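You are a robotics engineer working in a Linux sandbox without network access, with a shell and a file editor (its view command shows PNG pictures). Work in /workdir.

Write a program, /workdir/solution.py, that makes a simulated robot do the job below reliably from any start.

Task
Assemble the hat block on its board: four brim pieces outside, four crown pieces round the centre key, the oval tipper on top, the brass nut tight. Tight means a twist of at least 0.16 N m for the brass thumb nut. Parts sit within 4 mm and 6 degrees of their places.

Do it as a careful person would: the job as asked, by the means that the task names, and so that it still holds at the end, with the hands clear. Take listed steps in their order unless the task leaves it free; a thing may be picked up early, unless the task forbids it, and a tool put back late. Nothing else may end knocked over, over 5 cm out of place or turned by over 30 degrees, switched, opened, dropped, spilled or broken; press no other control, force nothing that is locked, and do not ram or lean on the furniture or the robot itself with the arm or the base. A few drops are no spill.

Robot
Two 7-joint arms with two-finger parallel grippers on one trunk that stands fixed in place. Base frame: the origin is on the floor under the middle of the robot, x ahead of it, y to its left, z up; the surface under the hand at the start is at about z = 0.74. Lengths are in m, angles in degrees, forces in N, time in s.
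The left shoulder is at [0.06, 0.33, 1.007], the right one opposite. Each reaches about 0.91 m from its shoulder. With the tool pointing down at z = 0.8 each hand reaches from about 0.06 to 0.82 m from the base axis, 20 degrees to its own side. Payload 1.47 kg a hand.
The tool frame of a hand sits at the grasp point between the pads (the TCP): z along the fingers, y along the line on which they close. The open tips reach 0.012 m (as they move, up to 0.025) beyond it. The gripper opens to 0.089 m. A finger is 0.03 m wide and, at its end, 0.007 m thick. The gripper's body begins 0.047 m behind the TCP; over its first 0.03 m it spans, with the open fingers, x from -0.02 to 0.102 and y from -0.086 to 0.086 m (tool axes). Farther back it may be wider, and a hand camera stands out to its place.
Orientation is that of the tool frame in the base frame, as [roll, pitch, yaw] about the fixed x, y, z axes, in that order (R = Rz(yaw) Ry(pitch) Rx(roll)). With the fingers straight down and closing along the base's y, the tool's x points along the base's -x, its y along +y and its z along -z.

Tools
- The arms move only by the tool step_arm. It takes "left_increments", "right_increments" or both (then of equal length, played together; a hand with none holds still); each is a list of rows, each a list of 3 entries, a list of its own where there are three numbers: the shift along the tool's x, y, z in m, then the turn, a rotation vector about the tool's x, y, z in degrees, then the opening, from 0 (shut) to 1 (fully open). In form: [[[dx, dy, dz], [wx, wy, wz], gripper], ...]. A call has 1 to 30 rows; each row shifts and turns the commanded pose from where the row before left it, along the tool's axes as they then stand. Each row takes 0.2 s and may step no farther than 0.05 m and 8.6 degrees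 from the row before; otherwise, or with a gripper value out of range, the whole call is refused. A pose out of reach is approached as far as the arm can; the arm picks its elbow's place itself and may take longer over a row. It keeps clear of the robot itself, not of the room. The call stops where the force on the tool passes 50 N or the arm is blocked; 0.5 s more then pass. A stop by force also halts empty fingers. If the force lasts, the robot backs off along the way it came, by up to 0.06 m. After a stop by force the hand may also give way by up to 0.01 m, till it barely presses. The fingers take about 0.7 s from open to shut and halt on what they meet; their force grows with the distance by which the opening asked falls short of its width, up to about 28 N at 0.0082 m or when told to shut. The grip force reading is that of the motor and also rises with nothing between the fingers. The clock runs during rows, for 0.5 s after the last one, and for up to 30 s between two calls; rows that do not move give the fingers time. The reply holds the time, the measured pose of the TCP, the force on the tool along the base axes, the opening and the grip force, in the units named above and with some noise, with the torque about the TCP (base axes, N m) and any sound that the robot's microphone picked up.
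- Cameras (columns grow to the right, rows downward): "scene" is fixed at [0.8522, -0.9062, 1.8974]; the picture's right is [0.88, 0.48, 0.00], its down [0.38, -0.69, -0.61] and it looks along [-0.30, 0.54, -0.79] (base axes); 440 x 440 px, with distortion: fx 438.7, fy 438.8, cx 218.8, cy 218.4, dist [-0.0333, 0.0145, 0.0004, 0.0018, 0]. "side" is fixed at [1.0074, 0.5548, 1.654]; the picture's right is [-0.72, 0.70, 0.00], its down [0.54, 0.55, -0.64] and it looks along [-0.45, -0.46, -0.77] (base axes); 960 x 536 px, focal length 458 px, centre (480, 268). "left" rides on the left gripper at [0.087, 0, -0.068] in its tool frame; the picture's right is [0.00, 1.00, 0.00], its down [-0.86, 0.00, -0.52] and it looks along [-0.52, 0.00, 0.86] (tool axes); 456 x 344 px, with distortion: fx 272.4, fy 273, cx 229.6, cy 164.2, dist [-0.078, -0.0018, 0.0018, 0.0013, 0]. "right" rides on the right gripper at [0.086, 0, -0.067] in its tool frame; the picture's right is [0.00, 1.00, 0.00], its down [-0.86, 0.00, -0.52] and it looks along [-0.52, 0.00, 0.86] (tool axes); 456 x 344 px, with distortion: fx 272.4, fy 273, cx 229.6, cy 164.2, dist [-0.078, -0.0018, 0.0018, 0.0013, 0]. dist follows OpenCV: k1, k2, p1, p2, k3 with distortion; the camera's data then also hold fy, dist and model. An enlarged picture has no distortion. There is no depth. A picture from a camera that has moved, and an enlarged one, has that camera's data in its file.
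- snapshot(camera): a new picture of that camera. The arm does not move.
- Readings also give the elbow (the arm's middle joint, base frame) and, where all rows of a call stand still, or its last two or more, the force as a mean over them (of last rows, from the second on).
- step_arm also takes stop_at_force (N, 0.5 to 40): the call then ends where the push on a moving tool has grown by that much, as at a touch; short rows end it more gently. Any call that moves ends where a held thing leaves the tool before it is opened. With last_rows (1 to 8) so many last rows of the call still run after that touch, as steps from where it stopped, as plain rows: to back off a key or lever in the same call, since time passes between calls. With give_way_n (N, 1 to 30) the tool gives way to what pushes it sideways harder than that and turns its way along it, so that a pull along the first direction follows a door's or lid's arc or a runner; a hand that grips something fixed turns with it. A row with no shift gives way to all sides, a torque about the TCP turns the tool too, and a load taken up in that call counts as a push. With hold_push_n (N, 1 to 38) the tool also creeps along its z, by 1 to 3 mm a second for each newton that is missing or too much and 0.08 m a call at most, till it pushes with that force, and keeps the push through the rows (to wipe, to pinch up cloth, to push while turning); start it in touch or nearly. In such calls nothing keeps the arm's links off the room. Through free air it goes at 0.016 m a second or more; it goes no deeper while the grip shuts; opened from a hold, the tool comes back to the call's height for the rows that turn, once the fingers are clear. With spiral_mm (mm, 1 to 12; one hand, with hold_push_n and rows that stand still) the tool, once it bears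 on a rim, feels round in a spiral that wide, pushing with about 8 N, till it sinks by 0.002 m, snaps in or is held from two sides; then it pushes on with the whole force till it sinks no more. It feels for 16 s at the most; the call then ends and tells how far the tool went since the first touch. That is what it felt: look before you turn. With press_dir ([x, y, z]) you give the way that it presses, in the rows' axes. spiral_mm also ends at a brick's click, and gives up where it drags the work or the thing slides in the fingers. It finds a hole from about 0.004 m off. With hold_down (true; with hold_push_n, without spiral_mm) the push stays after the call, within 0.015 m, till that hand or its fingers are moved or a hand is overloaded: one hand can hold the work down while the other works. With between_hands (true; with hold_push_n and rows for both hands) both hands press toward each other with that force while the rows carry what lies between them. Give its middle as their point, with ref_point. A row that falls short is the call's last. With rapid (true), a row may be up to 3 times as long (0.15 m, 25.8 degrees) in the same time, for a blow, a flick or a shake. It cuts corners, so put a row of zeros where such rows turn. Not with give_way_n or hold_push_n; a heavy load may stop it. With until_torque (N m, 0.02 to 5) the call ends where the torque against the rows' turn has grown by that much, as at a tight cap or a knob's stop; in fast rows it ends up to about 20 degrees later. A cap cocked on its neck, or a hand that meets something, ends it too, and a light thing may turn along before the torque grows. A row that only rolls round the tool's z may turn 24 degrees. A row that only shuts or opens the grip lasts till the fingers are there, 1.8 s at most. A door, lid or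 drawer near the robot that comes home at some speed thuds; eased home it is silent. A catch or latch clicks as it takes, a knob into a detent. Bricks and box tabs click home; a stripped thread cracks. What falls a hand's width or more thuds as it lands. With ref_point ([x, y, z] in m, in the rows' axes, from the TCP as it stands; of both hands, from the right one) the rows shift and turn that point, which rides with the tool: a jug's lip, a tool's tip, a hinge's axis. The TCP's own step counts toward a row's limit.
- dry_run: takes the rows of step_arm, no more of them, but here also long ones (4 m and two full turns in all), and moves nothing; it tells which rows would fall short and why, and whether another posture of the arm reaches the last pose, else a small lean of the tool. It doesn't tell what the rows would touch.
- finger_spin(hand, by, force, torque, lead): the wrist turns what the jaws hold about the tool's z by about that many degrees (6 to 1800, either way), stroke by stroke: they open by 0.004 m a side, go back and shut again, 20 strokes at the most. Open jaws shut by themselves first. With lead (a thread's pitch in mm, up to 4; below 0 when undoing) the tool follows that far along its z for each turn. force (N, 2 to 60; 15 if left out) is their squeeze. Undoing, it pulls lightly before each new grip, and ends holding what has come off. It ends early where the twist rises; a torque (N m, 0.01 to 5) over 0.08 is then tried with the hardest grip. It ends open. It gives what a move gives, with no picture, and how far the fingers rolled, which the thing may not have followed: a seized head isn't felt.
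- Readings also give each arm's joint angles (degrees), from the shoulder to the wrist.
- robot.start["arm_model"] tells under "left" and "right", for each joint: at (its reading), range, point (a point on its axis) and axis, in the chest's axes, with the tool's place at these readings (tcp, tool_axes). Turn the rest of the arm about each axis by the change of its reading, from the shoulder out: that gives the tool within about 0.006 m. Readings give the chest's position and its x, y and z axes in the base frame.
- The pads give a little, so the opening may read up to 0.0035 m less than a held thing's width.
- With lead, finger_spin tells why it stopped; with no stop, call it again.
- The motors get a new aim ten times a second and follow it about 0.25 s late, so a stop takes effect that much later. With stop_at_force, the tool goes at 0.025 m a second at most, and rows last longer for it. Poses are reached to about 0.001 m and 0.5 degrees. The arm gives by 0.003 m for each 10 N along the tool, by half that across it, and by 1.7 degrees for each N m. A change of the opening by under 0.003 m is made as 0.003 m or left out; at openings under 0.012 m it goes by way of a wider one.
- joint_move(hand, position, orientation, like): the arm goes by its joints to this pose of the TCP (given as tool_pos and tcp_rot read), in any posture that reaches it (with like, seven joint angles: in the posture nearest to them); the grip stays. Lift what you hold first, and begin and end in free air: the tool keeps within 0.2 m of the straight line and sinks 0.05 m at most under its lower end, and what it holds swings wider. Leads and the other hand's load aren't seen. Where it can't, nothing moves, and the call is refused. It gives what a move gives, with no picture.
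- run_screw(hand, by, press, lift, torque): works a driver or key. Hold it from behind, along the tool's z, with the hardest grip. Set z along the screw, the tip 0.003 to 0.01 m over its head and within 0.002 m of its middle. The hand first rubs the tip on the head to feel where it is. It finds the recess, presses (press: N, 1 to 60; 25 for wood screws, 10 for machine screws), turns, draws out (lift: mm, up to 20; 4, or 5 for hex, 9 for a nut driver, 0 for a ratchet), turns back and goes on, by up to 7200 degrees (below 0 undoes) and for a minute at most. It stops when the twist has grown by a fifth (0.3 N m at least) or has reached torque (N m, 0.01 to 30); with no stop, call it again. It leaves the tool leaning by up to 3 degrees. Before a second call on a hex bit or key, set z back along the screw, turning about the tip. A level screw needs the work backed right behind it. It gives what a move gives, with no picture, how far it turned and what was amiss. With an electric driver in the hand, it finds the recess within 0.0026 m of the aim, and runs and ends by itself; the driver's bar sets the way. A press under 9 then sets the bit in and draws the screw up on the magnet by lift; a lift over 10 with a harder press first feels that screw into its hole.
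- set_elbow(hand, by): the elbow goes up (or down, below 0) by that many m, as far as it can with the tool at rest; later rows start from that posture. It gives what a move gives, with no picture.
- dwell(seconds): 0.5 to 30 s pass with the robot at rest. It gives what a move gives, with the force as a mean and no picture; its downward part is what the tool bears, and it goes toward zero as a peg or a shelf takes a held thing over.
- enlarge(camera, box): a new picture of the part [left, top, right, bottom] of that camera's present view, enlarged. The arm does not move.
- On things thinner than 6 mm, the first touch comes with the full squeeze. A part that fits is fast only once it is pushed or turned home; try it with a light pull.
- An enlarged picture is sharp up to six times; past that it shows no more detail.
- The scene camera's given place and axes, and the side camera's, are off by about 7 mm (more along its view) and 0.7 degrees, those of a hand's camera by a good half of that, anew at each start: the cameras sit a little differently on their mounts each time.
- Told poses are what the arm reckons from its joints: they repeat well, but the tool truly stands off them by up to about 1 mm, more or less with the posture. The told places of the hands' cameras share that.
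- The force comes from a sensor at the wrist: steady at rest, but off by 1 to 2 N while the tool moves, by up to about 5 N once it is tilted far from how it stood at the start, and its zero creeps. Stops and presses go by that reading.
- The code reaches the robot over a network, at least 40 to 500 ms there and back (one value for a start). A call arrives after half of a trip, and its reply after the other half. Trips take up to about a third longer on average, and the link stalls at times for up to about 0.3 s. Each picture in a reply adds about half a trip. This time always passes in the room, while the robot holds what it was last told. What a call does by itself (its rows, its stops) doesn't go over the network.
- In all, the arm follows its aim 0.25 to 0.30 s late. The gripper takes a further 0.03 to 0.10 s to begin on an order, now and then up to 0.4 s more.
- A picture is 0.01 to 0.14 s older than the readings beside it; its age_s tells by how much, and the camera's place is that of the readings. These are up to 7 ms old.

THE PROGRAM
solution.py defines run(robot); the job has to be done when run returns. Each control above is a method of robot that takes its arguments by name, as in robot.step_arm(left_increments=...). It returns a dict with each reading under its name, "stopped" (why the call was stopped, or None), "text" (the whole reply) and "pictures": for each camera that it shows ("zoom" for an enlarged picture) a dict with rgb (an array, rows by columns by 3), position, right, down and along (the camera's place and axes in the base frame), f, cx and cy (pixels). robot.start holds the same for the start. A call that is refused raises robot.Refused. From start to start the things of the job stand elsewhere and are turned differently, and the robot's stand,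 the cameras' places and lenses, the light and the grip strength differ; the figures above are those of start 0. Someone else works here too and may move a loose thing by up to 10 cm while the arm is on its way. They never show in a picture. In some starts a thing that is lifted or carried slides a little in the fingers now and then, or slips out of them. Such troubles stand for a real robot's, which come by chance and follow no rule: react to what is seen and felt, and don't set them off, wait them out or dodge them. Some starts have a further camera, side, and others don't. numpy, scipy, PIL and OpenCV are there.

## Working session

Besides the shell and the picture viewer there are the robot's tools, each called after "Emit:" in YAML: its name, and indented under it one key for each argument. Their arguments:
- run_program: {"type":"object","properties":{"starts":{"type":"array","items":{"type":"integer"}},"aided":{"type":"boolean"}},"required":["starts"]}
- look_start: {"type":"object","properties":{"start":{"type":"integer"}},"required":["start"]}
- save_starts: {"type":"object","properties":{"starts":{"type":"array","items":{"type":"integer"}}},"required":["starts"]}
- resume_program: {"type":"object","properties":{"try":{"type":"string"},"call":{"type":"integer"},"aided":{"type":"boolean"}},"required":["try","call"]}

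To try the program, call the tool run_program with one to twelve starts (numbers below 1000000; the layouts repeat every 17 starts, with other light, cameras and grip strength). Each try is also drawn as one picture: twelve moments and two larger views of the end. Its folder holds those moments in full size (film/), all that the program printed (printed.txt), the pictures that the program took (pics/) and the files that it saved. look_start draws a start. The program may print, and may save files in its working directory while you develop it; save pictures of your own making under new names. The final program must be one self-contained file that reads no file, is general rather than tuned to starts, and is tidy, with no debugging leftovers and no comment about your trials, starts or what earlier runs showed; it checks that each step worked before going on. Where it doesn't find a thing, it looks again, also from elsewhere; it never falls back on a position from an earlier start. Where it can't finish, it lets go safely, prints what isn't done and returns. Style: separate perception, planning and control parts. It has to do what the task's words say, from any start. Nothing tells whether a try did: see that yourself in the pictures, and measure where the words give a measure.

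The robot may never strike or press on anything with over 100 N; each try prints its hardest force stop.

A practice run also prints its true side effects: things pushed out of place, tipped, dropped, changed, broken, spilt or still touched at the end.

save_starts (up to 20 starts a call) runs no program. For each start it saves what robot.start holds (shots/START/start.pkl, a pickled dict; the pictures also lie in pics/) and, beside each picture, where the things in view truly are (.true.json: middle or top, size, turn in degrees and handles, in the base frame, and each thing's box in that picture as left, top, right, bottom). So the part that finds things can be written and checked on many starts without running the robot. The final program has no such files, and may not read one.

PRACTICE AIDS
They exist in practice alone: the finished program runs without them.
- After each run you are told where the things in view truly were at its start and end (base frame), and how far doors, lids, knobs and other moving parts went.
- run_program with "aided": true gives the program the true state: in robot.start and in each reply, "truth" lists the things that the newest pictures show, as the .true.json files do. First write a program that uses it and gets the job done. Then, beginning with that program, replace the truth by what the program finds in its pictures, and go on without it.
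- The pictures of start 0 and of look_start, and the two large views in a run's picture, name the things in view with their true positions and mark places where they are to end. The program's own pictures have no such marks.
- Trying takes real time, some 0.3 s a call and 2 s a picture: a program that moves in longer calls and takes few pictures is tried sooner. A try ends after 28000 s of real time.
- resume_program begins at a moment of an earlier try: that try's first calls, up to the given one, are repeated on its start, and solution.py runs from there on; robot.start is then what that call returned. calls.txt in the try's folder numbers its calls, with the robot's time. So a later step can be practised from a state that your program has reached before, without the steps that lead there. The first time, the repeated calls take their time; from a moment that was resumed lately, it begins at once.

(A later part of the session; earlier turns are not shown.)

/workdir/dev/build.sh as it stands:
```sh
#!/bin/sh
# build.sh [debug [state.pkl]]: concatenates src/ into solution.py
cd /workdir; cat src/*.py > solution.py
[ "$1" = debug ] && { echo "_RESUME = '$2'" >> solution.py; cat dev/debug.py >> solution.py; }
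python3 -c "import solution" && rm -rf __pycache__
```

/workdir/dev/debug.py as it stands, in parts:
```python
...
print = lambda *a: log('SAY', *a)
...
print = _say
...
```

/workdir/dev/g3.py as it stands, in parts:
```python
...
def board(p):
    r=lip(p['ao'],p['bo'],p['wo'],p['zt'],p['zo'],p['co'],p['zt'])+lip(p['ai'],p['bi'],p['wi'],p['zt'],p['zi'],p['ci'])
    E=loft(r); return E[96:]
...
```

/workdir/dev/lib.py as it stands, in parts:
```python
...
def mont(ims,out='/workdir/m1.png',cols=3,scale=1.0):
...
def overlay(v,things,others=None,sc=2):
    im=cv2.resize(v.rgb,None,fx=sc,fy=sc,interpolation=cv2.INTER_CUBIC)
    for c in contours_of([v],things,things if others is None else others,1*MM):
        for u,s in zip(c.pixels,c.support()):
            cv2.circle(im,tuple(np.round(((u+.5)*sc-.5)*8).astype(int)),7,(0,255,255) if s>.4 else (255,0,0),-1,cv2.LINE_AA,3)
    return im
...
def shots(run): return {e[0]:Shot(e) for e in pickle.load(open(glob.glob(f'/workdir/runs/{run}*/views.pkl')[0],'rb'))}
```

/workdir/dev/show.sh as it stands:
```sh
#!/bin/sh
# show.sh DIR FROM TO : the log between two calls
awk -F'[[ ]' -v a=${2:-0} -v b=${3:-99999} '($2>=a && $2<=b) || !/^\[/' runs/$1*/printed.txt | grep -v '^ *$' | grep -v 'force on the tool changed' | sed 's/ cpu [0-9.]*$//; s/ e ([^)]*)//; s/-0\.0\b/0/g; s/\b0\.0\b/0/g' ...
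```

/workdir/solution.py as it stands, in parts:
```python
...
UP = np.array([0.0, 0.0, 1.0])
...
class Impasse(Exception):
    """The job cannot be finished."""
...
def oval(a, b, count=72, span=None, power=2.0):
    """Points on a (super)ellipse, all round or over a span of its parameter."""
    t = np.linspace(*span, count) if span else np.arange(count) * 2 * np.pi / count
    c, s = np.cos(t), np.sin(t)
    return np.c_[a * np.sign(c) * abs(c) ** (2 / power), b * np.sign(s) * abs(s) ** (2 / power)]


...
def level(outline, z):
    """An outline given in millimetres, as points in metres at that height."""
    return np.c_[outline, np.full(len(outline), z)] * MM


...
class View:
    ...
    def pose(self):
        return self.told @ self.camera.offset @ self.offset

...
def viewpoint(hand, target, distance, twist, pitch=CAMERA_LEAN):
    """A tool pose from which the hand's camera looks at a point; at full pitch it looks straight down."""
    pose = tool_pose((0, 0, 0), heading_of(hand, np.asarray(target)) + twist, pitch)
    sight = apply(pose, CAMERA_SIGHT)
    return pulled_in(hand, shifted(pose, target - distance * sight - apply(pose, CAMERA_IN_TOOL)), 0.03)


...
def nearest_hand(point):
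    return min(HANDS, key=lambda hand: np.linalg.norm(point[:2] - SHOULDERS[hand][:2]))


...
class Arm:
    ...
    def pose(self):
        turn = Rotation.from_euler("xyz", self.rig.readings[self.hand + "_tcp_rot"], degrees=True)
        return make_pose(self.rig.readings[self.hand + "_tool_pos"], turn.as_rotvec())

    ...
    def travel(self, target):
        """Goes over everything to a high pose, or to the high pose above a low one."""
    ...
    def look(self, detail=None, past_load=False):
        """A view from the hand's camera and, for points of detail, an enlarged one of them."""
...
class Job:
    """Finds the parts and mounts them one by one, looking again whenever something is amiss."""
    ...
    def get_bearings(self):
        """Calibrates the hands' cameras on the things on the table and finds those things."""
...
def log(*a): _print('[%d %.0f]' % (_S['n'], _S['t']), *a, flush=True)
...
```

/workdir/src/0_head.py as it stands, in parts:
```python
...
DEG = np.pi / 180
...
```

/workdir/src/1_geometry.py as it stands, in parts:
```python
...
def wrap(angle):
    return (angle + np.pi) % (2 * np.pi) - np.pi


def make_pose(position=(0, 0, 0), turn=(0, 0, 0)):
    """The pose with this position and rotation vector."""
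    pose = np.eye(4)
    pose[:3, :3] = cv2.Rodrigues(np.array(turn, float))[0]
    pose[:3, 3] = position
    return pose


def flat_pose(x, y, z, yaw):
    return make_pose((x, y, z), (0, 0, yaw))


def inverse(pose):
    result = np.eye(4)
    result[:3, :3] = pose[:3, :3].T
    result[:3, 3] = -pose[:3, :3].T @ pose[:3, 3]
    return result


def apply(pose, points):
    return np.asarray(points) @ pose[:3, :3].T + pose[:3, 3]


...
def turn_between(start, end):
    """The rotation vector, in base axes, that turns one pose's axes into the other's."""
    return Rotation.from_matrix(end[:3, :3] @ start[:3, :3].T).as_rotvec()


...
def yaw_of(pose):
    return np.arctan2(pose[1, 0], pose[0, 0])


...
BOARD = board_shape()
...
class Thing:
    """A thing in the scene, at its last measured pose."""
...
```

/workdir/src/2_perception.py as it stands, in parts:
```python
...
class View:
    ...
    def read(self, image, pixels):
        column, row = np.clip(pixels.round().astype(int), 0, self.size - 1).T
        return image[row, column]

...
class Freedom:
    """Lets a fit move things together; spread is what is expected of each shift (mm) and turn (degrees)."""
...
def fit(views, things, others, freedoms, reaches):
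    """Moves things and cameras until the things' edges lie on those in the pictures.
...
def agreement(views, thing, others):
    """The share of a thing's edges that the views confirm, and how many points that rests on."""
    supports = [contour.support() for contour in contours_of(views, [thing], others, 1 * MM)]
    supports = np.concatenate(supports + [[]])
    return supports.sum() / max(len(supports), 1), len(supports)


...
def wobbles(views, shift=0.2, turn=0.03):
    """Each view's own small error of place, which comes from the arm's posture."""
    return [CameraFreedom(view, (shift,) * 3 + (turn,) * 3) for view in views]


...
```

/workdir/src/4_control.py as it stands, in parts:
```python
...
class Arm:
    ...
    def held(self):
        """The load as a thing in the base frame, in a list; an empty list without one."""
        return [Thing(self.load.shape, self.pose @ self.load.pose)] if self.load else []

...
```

View /workdir/m1.png

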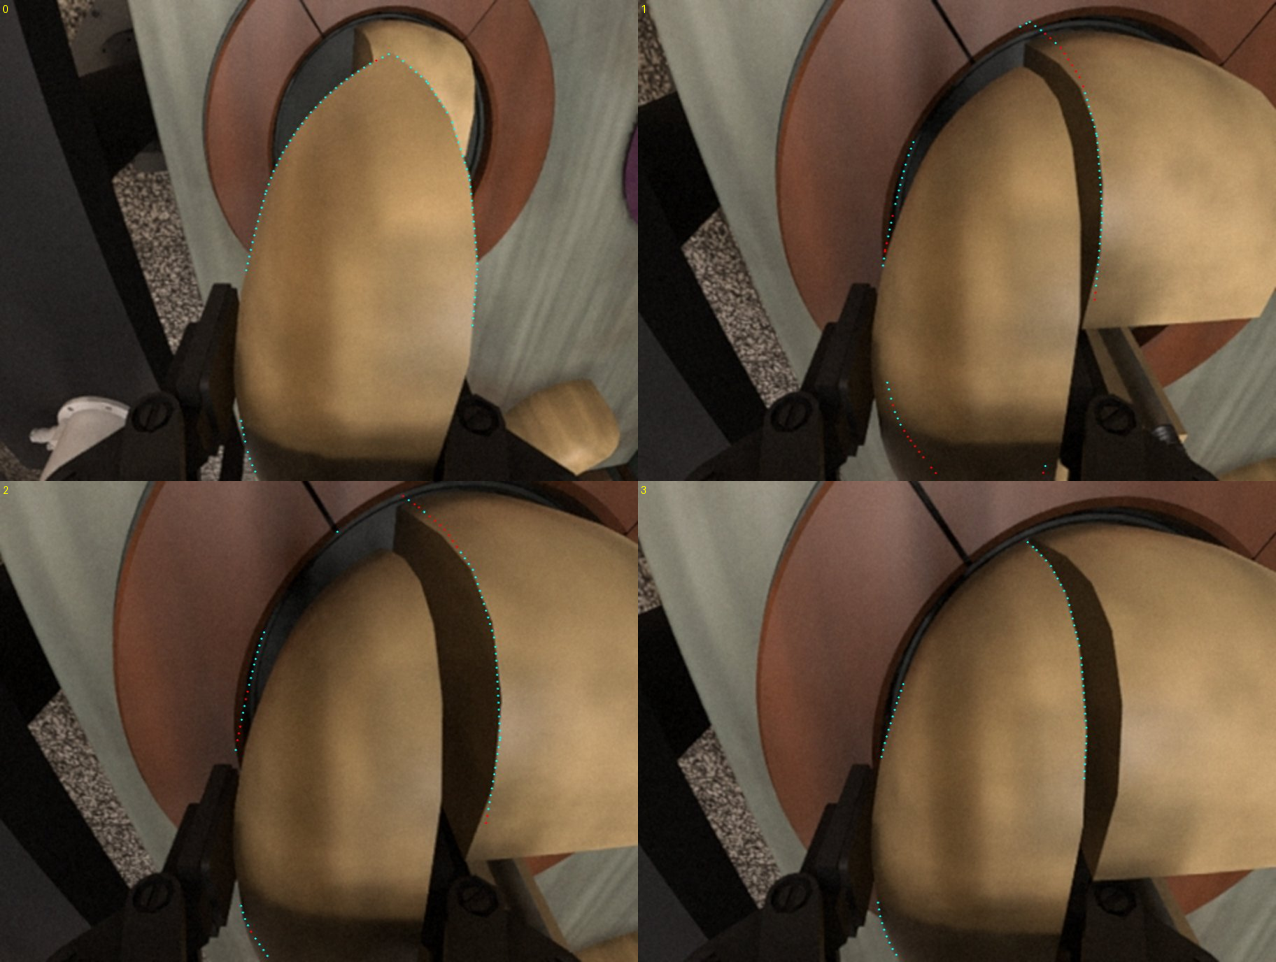

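```bash
cd /workdir && export OMP_NUM_THREADS=1 OPENBLAS_NUM_THREADS=1 && cat > /tmp/v2.py <<'E'
exec(open('/workdir/dev/lib.py').read())
def six(P): return '(%s|%s)' % (' '.join('%.1f' % v for v in P[:3, 3] * 1e3), ' '.join('%.1f' % v for v in turn_between(np.eye(4), P) / DEG))
for run,a,b in (('021_start7',295,330),('021_start9',325,345)):
  S=shots(run)
  for n,s in S.items():
    if a<=n<=b and s.held:
        t=[t for t in s.truth if 'long crown' in t['name']]; t=min(t,key=lambda t:np.linalg.norm(np.array(t['centre'])-s.held.middle))
        print(run,n,'gap %.1f'%(s.gap*1e3),'tool',six(s.tool@make_pose(turn=(np.pi,0,0))),'true mid in tool',(apply(inverse(s.tool),np.array(t['centre']))*1e3).round(1),t['yaw'],t['tilt'],'prior mid',(apply(inverse(s.tool),s.held.middle)*1e3).round(1))
E
python3 /tmp/v2.py; W=250 dev/show.sh 021_start7 286 305 | cut -c1-150
```

```text
021_start7 300 gap 51.5 tool (375.1 68.5 987.0|-2.3 -2.7 87.1) true mid in tool [-13.6  -0.4  17.9] 87.0 3 prior mid [-14.   -0.4  17.7]
021_start7 304 gap 51.2 tool (376.8 70.0 857.9|-3.3 -2.5 86.5) true mid in tool [-14.9  -1.2  20. ] 88.0 8 prior mid [-13.5  -1.1  18. ]
021_start7 315 gap 51.2 tool (377.9 66.9 840.9|-5.7 0.3 86.3) true mid in tool [-14.7  -1.1  19.9] 88.0 11 prior mid [-6.9 -0.8 30.9]
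021_start7 317 gap 51.2 tool (377.3 60.4 860.1|-5.5 0.4 86.2) true mid in tool [-15.2  -1.4  20.1] 88.0 9 prior mid [-4.5 -2.3 20.3]
021_start7 328 gap 51.2 tool (379.5 70.7 835.4|0.0 -3.6 85.2) true mid in tool [-14.6  -1.1  19.8] 87.0 4 prior mid [-15.9  -1.1  23.9]
021_start9 331 gap 52.3 tool (502.9 120.8 990.4|2.7 2.6 85.8) true mid in tool [-14.8   1.3  18.4] -94.0 3 prior mid [-13.5   0.4  18. ]
021_start9 335 gap 50.9 tool (503.5 122.0 988.5|3.4 2.7 85.7) true mid in tool [-15.2   1.3  24.4] -95.0 10 prior mid [-14.    1.8  17.3]
021_start9 338 gap 50.9 tool (644.7 -90.3 987.2|-0.6 5.7 22.2) true mid in tool [-16.    1.   24.9] -158.0 9 prior mid [-3.5  1.6 16.5]
[287 497]   gap 89.0 -> 88.3 [-0.8 -0.2 -0.9]
[289 498]   loose 0.81 [ 616.3 -185.4  790. ] -15.5
[290 500]   gap 74.8 -> 74.2 [-0.7  0.  -0.7]
[292 506]   feel  (0.3 -0.2 0.2|-0.2 -0.3 0.4) [-0.9 -0.1 -0.7] 
[293 506]   loose 0.78 [ 616.3 -185.6  790. ] -15.5
[294 507]   feel  (0.4 0.4 0.2|-0.2 -0.4 0.4) [-0.5 -0.1 -0.6] 
[295 510]   feel  (0.1 0.5 0.1|-0.2 -0.4 0.4) [-0.5  0.  -0.5] 
[296 512]   gap 0 -> 51.5 [-1.2 -0.7  0.2]
[300 521]   held 0.96 (0.2 -0.7 0.4|0.4 0.2 -0.2)
[300 521]   asm True 0.72 [434.9  53.8 740.4] 86.71 (0.2 -0.7 0|0 0 -0.1) (-0.2 0.9 0|0.1 0 0) (-0.5 -1.9 0|0 0 -0.1)
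[300 521]   snug (0.2 0 0|0 0 -0.1)
[303 530]   feel  (-0.1 -1.0 -1.2|-0.3 -0.3 0.1) [-0.8  0.2 -3.8] 
[304 530]   held 0.63 (5.8 -0.5 12.5|0.2 3.6 -0.3)
[304 530]   asm True 0.86 [435.2  53.3 740.4] 86.71 (0.3 -0.7 0|0 0 -0.1) (-0.2 0.9 0|0.1 0 0) (-0.5 -1.9 0|0 0 -0.1)
[304 530]   snug (0.2 0 0|0 0 -0.1)
[305 532]   feel  (-0.6 0.5 0.2|-0.3 0 0.1) [-0.5 -0.3 -3.7] 
```

```bash
cd /workdir && export OMP_NUM_THREADS=1 OPENBLAS_NUM_THREADS=1 && cat > /tmp/y1.py <<'E'
exec(open('/workdir/dev/lib.py').read())
for run in ('017_start6','017_start8','021_start3','021_start4','021_start7','021_start9','021_start12','021_start14'):
    S=shots(run); ks=sorted(S); first=S[[k for k in ks if k>44][0]]
    cams={}
    for k in ks:
        if k>44: cams.setdefault(S[k].hand,S[k].cam)
    tb=[t for k in ks[:20] for t in S[k].truth if t['name']=='block board'][0]
    def est(shs,others=()):
        V=[]
        for s in shs:
            for v in s.views:
                if s.hand in cams: v.camera=cams[s.hand]; v.offset=np.eye(4); V.append(v)
        b=Thing(BOARD,flat_pose(*tb['centre'][:2],.74,tb['yaw']*DEG))
        oth=[t for t in first.scene.things if t.shape is not BOARD]+list(others)
        cov=fit(V,[b],oth,[Freedom([b],b.pose,(3,3,.5,.05,.05,5))]+wobbles(V,.5,.05),(2,1.5,1,.8,.8))
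        return '%5.2f(%.2f)'%(wrap(yaw_of(b.pose)-tb['yaw']*DEG)/DEG,np.sqrt(cov[5,5])/DEG)
    sv=[S[k] for k in ks if k<=44]; hv=[S[k] for k in ks if S[k].held][:2]
    print(run,tb['yaw'],'survey',est(sv),'L',est(sv[:7]),'R',est(sv[7:]),'overview',est([first]),'hover',*[est([h],[h.held]) for h in hv], 'used %.2f'%(wrap(2*(yaw_of(hv[0].scene.board.pose)-tb['yaw']*DEG))/2/DEG))
E
python3 /tmp/y1.py
```

```text
017_start6 -90.0 survey -0.91(0.24) L  2.35(0.35) R -3.07(0.31) overview -0.05(0.30) hover  0.47(0.82)  0.26(0.75) used -0.04
017_start8 -99.0 survey -0.94(0.25) L -0.89(0.29) R -1.14(0.48) overview  0.11(0.31) hover  0.48(0.80)  1.00(1.11) used 0.14
021_start3 -92.0 survey -1.33(0.23) L -1.31(0.31) R  0.73(0.36) overview  2.64(0.36) hover  1.31(0.82)  1.51(1.45) used 0.72
021_start4 -178.0 survey  0.10(0.22) L -0.72(0.29) R  1.27(0.37) overview -0.20(0.34) hover  0.83(0.82)  0.35(0.88) used -0.13
021_start7 -93.0 survey -0.04(0.23) L  0.90(0.28) R -2.71(0.41) overview -0.02(0.34) hover -1.06(0.80) -0.44(1.22) used -0.01
021_start9 -94.0 survey  0.89(0.22) L  0.82(0.24) R  2.20(0.60) overview  0.08(0.30) hover  0.59(0.80) -0.22(1.37) used 0.08
021_start12 -88.0 survey -0.84(0.22) L -1.44(0.23) R  1.81(0.70) overview -2.50(0.32) hover  0.12(0.72)  1.26(1.18) used 1.91
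021_start14 -89.0 survey -0.03(0.23) L  0.46(0.27) R -1.96(0.46) overview  0.01(0.31) hover  0.02(0.79) -1.99(0.93) used 0.04
```

```bash
cd /workdir && export OMP_NUM_THREADS=1 OPENBLAS_NUM_THREADS=1 && cat > dev/x_yaw.py <<'E'

def _work(job):
    job.get_bearings(); sc=job.scene; out=[]
    for hand in (nearest_hand(sc.board.middle),):
        arm=job.rig.arms[hand]; target=sc.board.pose[:3,3]+.025*UP
        for d,tw,p in ((.36,0,31),(.36,90,31),(.36,-90,31),(.46,0,31)):
            try: arm.travel(viewpoint(hand,target,d,tw*DEG,p*DEG))
            except Trouble as e: log(e); continue
            arm.look()
            for k in range(4):
                pts=apply(sc.board.pose,level(oval(160,144,12,(k*np.pi/2,(k+1)*np.pi/2)),27))
                pts=np.r_[pts,apply(sc.board.pose,level(oval(95,80,12,(k*np.pi/2,(k+1)*np.pi/2)),27))]
                arm.look(pts)
    raise Impasse('test')
Job.work=_work
Job.finish=lambda job:None
E
dev/build.sh debug && cat dev/x_yaw.py >> solution.py; cat > /tmp/v1.py <<'E'
exec(open('/workdir/dev/lib.py').read())
ims=[np.array(Image.open(f'/workdir/runs/{f}.jpg'))[:,:912] for f in ('021_start12/o047_asm','021_start14/o047_asm')]
mont(ims,cols=2,scale=.8)
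E
python3 /tmp/v1.py
```

```text
(no output)
```

Emit:
run_program:
  starts: [3,12,14,15]
  aided: true

```text
start 3: the program ran to its end; ended at 110 s after 89 calls; force stops 0; side effects: none; picture: runs/022_start3/film.png
truly, at the start (base frame, m): block board middle [0.37, 0.022, 0.817], turned -92.0 degrees; long brim piece middle [0.276, 0.349, 0.751], turned -87.0 degrees; long brim piece middle [0.424, 0.375, 0.751], turned -96.0 degrees; short brim piece middle [0.543, 0.486, 0.751], turned 7.0 degrees; short brim piece middle [0.759, 0.389, 0.751], turned 172.0 degrees; short crown piece middle [0.395, -0.199, 0.79], turned -84.0 degrees; short crown piece middle [0.51, -0.313, 0.79], turned -49.0 degrees; long crown piece middle [0.545, -0.215, 0.79], turned 179.0 degrees; long crown piece middle [0.525, -0.466, 0.79], turned -85.0 degrees; centre key block middle [0.705, -0.319, 0.798], turned 41.0 degrees; oval tipper middle [0.361, -0.33, 0.75], turned -167.0 degrees; brass thumb nut middle [0.265, -0.441, 0.75], turned 39.0 degrees
truly, at the end (base frame, m): block board middle [0.37, 0.022, 0.817], turned -92.0 degrees; long brim piece middle [0.276, 0.349, 0.751], turned -87.0 degrees; long brim piece middle [0.424, 0.375, 0.751], turned -96.0 degrees; short brim piece middle [0.543, 0.486, 0.751], turned 7.0 degrees; short brim piece middle [0.759, 0.389, 0.751], turned 172.0 degrees; short crown piece middle [0.395, -0.199, 0.79], turned -84.0 degrees; short crown piece middle [0.51, -0.313, 0.79], turned -49.0 degrees; long crown piece middle [0.545, -0.215, 0.79], turned 179.0 degrees; long crown piece middle [0.525, -0.466, 0.79], turned -85.0 degrees; centre key block middle [0.705, -0.319, 0.798], turned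 41.0 degrees; oval tipper middle [0.361, -0.33, 0.75], turned -167.0 degrees; brass thumb nut middle [0.265, -0.441, 0.75], turned 39.0 degrees

start 12: the program ran to its end; ended at 117 s after 89 calls; force stops 0; side effects: none; picture: runs/022_start12/film.png
truly, at the start (base frame, m): block board middle [0.407, 0.122, 0.817], turned -88.0 degrees; long brim piece middle [0.289, 0.462, 0.751], turned 84.0 degrees; long brim piece middle [0.42, 0.431, 0.751], turned -84.0 degrees; short brim piece middle [0.663, 0.416, 0.751], turned -113.0 degrees; short brim piece middle [0.638, 0.568, 0.751], turned -73.0 degrees; short crown piece middle [0.362, -0.125, 0.79], turned -89.0 degrees; short crown piece middle [0.664, -0.067, 0.79], turned 57.0 degrees; long crown piece middle [0.493, -0.154, 0.79], turned -120.0 degrees; long crown piece middle [0.397, -0.386, 0.79], turned 98.0 degrees; centre key block middle [0.635, -0.339, 0.798], turned -54.0 degrees; oval tipper middle [0.253, -0.182, 0.75], turned -141.0 degrees; brass thumb nut middle [0.314, -0.317, 0.75], turned -90.0 degrees
truly, at the end (base frame, m): block board middle [0.407, 0.122, 0.817], turned -88.0 degrees; long brim piece middle [0.289, 0.462, 0.751], turned 84.0 degrees; long brim piece middle [0.42, 0.431, 0.751], turned -84.0 degrees; short brim piece middle [0.663, 0.416, 0.751], turned -113.0 degrees; short brim piece middle [0.638, 0.568, 0.751], turned -73.0 degrees; short crown piece middle [0.362, -0.125, 0.79], turned -89.0 degrees; short crown piece middle [0.664, -0.067, 0.79], turned 57.0 degrees; long crown piece middle [0.493, -0.154, 0.79], turned -120.0 degrees; long crown piece middle [0.397, -0.386, 0.79], turned 98.0 degrees; centre key block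 middle [0.635, -0.339, 0.798], turned -54.0 degrees; oval tipper middle [0.253, -0.182, 0.75], turned -141.0 degrees; brass thumb nut middle [0.314, -0.317, 0.75], turned -90.0 degrees

start 14: the program ran to its end; ended at 118 s after 89 calls; force stops 0; side effects: none; picture: runs/022_start14/film.png
truly, at the start (base frame, m): block board middle [0.466, 0.082, 0.817], turned -89.0 degrees; long brim piece middle [0.352, 0.431, 0.751], turned -95.0 degrees; long brim piece middle [0.5, 0.392, 0.751], turned 92.0 degrees; short brim piece middle [0.759, 0.392, 0.751], turned 85.0 degrees; short brim piece middle [0.648, 0.488, 0.751], turned -88.0 degrees; short crown piece middle [0.413, -0.164, 0.79], turned -54.0 degrees; short crown piece middle [0.325, -0.327, 0.79], turned -84.0 degrees; long crown piece middle [0.604, -0.156, 0.79], turned 24.0 degrees; long crown piece middle [0.647, -0.388, 0.79], turned -57.0 degrees; centre key block middle [0.375, -0.442, 0.798], turned 87.0 degrees; oval tipper middle [0.31, -0.181, 0.75], turned -104.0 degrees; brass thumb nut middle [0.469, -0.309, 0.75], turned 122.0 degrees
truly, at the end (base frame, m): block board middle [0.466, 0.082, 0.817], turned -89.0 degrees; long brim piece middle [0.352, 0.431, 0.751], turned -95.0 degrees; long brim piece middle [0.5, 0.392, 0.751], turned 92.0 degrees; short brim piece middle [0.759, 0.392, 0.751], turned 85.0 degrees; short brim piece middle [0.648, 0.488, 0.751], turned -88.0 degrees; short crown piece middle [0.413, -0.164, 0.79], turned -54.0 degrees; short crown piece middle [0.325, -0.327, 0.79], turned -84.0 degrees; long crown piece middle [0.604, -0.156, 0.79], turned 24.0 degrees; long crown piece middle [0.647, -0.388, 0.79], turned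 -57.0 degrees; centre key block middle [0.375, -0.442, 0.798], turned 87.0 degrees; oval tipper middle [0.31, -0.181, 0.75], turned -104.0 degrees; brass thumb nut middle [0.469, -0.309, 0.75], turned 122.0 degrees

start 15: the program ran to its end; ended at 110 s after 89 calls; force stops 0; side effects: none; picture: runs/022_start15/film.png
truly, at the start (base frame, m): block board middle [0.479, 0.132, 0.817], turned 173.0 degrees; long brim piece middle [0.352, 0.47, 0.751], turned -91.0 degrees; long brim piece middle [0.484, 0.494, 0.751], turned -82.0 degrees; short brim piece middle [0.669, 0.433, 0.751], turned 85.0 degrees; short brim piece middle [0.652, 0.607, 0.751], turned 93.0 degrees; short crown piece middle [0.431, -0.174, 0.79], turned 122.0 degrees; short crown piece middle [0.617, -0.332, 0.79], turned -150.0 degrees; long crown piece middle [0.589, -0.093, 0.79], turned 9.0 degrees; long crown piece middle [0.686, -0.239, 0.79], turned -6.0 degrees; centre key block middle [0.363, -0.368, 0.798], turned -116.0 degrees; oval tipper middle [0.321, -0.189, 0.75], turned 101.0 degrees; brass thumb nut middle [0.511, -0.194, 0.75], turned -9.0 degrees; blocked hat middle [0.81, 0.15, 0.792], turned -90.0 degrees
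truly, at the end (base frame, m): block board middle [0.479, 0.132, 0.817], turned 173.0 degrees; long brim piece middle [0.352, 0.47, 0.751], turned -91.0 degrees; long brim piece middle [0.484, 0.494, 0.751], turned -82.0 degrees; short brim piece middle [0.669, 0.433, 0.751], turned 85.0 degrees; short brim piece middle [0.652, 0.607, 0.751], turned 93.0 degrees; short crown piece middle [0.431, -0.174, 0.79], turned 122.0 degrees; short crown piece middle [0.617, -0.332, 0.79], turned -150.0 degrees; long crown piece middle [0.589, -0.093, 0.79], turned 9.0 degrees; long crown piece middle [0.686, -0.239, 0.79], turned -6.0 degrees; centre key block middle [0.363, -0.368, 0.798], turned -116.0 degrees; oval tipper middle [0.321, -0.189, 0.75], turned 101.0 degrees; brass thumb nut middle [0.511, -0.194, 0.75], turned -9.0 degrees
```

View /workdir/m1.png

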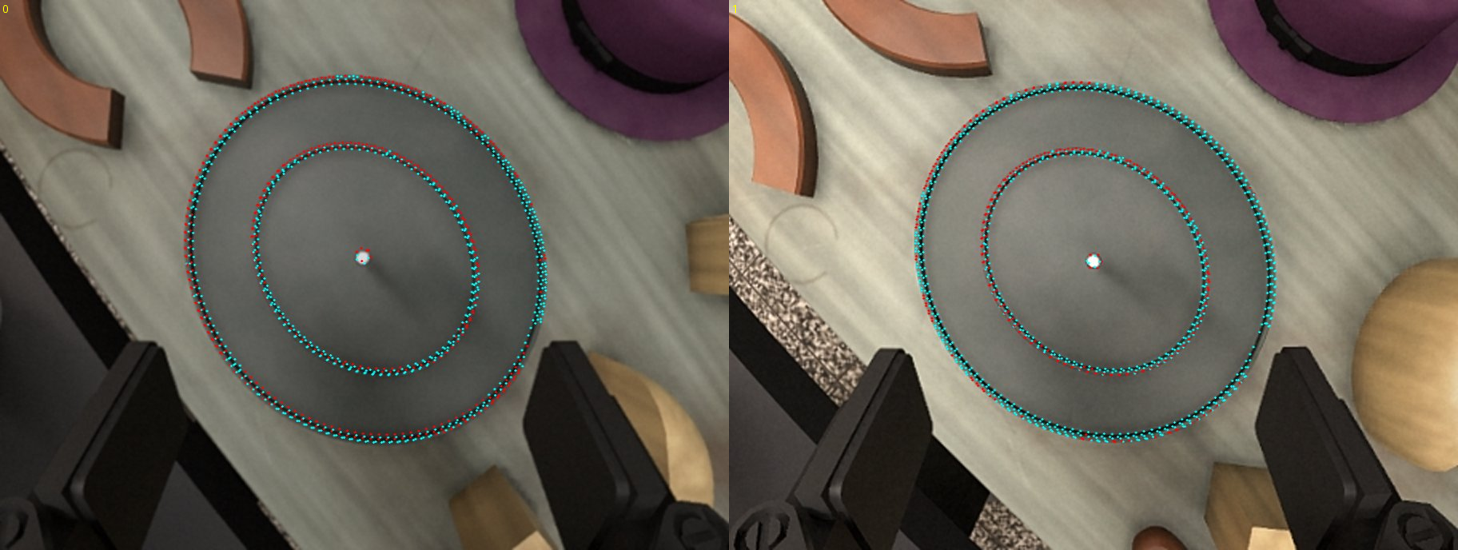

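```bash
cd /workdir && export OMP_NUM_THREADS=1 OPENBLAS_NUM_THREADS=1 && cat > /tmp/y2.py <<'E'
exec(open('/workdir/dev/lib.py').read())
ims=[]
for run in ('022_start3','022_start12','022_start14','022_start15'):
    S=shots(run); ks=[k for k in sorted(S) if k>44]
    tb=[t for k in ks for t in S[k].truth if t['name']=='block board'][0]
    for g in range(len(ks)//5):
        shs=[S[k] for k in ks[5*g:5*g+5]]; sc=shs[0].scene; cam=shs[0].cam
        V=[s.views[1] for s in shs[1:] if len(s.views)>1]
        for v in V: v.camera=cam
        out=[]
        for VV in (shs[0].views,V):
          for y0 in (-2,0,2):
            b=Thing(BOARD,flat_pose(*sc.board.pose[:2,3],.74,(tb['yaw']+y0)*DEG)); oth=[t for t in sc.things if t.shape is not BOARD]
            fit(VV,[b],oth,[Freedom([b],b.pose,(3,3,2,.3,.3,5))],(2,1.5,1,.8,.6,.6))
            out.append('%5.2f'%(wrap(yaw_of(b.pose)-tb['yaw']*DEG)/DEG))
          out.append('s%.2f z%.1f|'%(agreement(VV,b,oth)[0],b.pose[2,3]*1e3-740))
        print(run,g,len(V),V[0].rgb.shape,'%.0f'%V[0].focal[0],*out)
        if g==0 and run in('022_start12','022_start3'): ims+= [overlay(v,[b],oth,2) for v in V[:2]]
mont(ims,cols=2,scale=.8)
E
python3 /tmp/y2.py
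```

```text
022_start3 0 4 (347, 456, 3) 620  0.34  0.35  0.37 s0.65 z0.0|  0.32  0.32  0.32 s0.79 z0.5|
022_start3 1 4 (347, 456, 3) 455  0.65  0.67  0.67 s0.65 z-0.2|  0.43  0.43  0.43 s0.80 z0.4|
022_start3 2 4 (347, 456, 3) 459  0.35  0.34  0.39 s0.65 z-0.0|  0.45  0.46  0.45 s0.79 z0.7|
022_start3 3 4 (347, 456, 3) 768  0.33  0.39  0.40 s0.75 z-6.8|  0.29  0.30  0.30 s0.76 z0.4|
022_start12 0 4 (347, 456, 3) 638 -0.16 -0.11 -0.10 s0.59 z-0.2| -0.34 -0.34 -0.34 s0.76 z0.8|
022_start12 1 4 (347, 456, 3) 464 -0.06 -0.04 -0.02 s0.60 z-0.4| -0.21 -0.22 -0.22 s0.76 z0.6|
022_start12 2 4 (347, 456, 3) 472 -0.21 -0.21 -0.19 s0.58 z-0.0| -0.15 -0.15 -0.15 s0.77 z0.9|
022_start12 3 4 (347, 456, 3) 784 -0.90 -0.85 -0.82 s0.74 z-5.8| -0.27 -0.26 -0.24 s0.73 z1.0|
022_start14 0 4 (347, 456, 3) 644 -0.10 -0.08 -0.07 s0.58 z-0.1| -0.21 -0.21 -0.21 s0.77 z0.8|
022_start14 1 4 (347, 456, 3) 475 -0.00  0.02  0.05 s0.59 z-0.1|  0.02  0.02  0.02 s0.78 z0.9|
022_start14 2 4 (347, 456, 3) 478 -0.02 -0.02  0.01 s0.56 z-0.1|  0.01  0.01  0.01 s0.78 z0.8|
022_start14 3 4 (347, 456, 3) 794  0.36  0.46  0.56 s0.72 z-5.2| -0.07 -0.06 -0.06 s0.74 z0.8|
022_start15 0 4 (347, 456, 3) 496  0.48  0.51  0.55 s0.51 z0.4|  0.52  0.52  0.52 s0.75 z1.6|
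022_start15 1 4 (347, 456, 3) 670 -1.41 -1.48  0.33 s0.60 z-2.5|  0.38  0.38  0.38 s0.72 z1.9|
022_start15 2 4 (347, 456, 3) 669  0.43  0.42  1.82 s0.55 z-1.7|  0.51  0.51  0.52 s0.74 z1.8|
022_start15 3 4 (347, 456, 3) 617  0.61  0.66  0.73 s0.70 z-3.1|  0.60  0.61  0.62 s0.71 z2.1|
```

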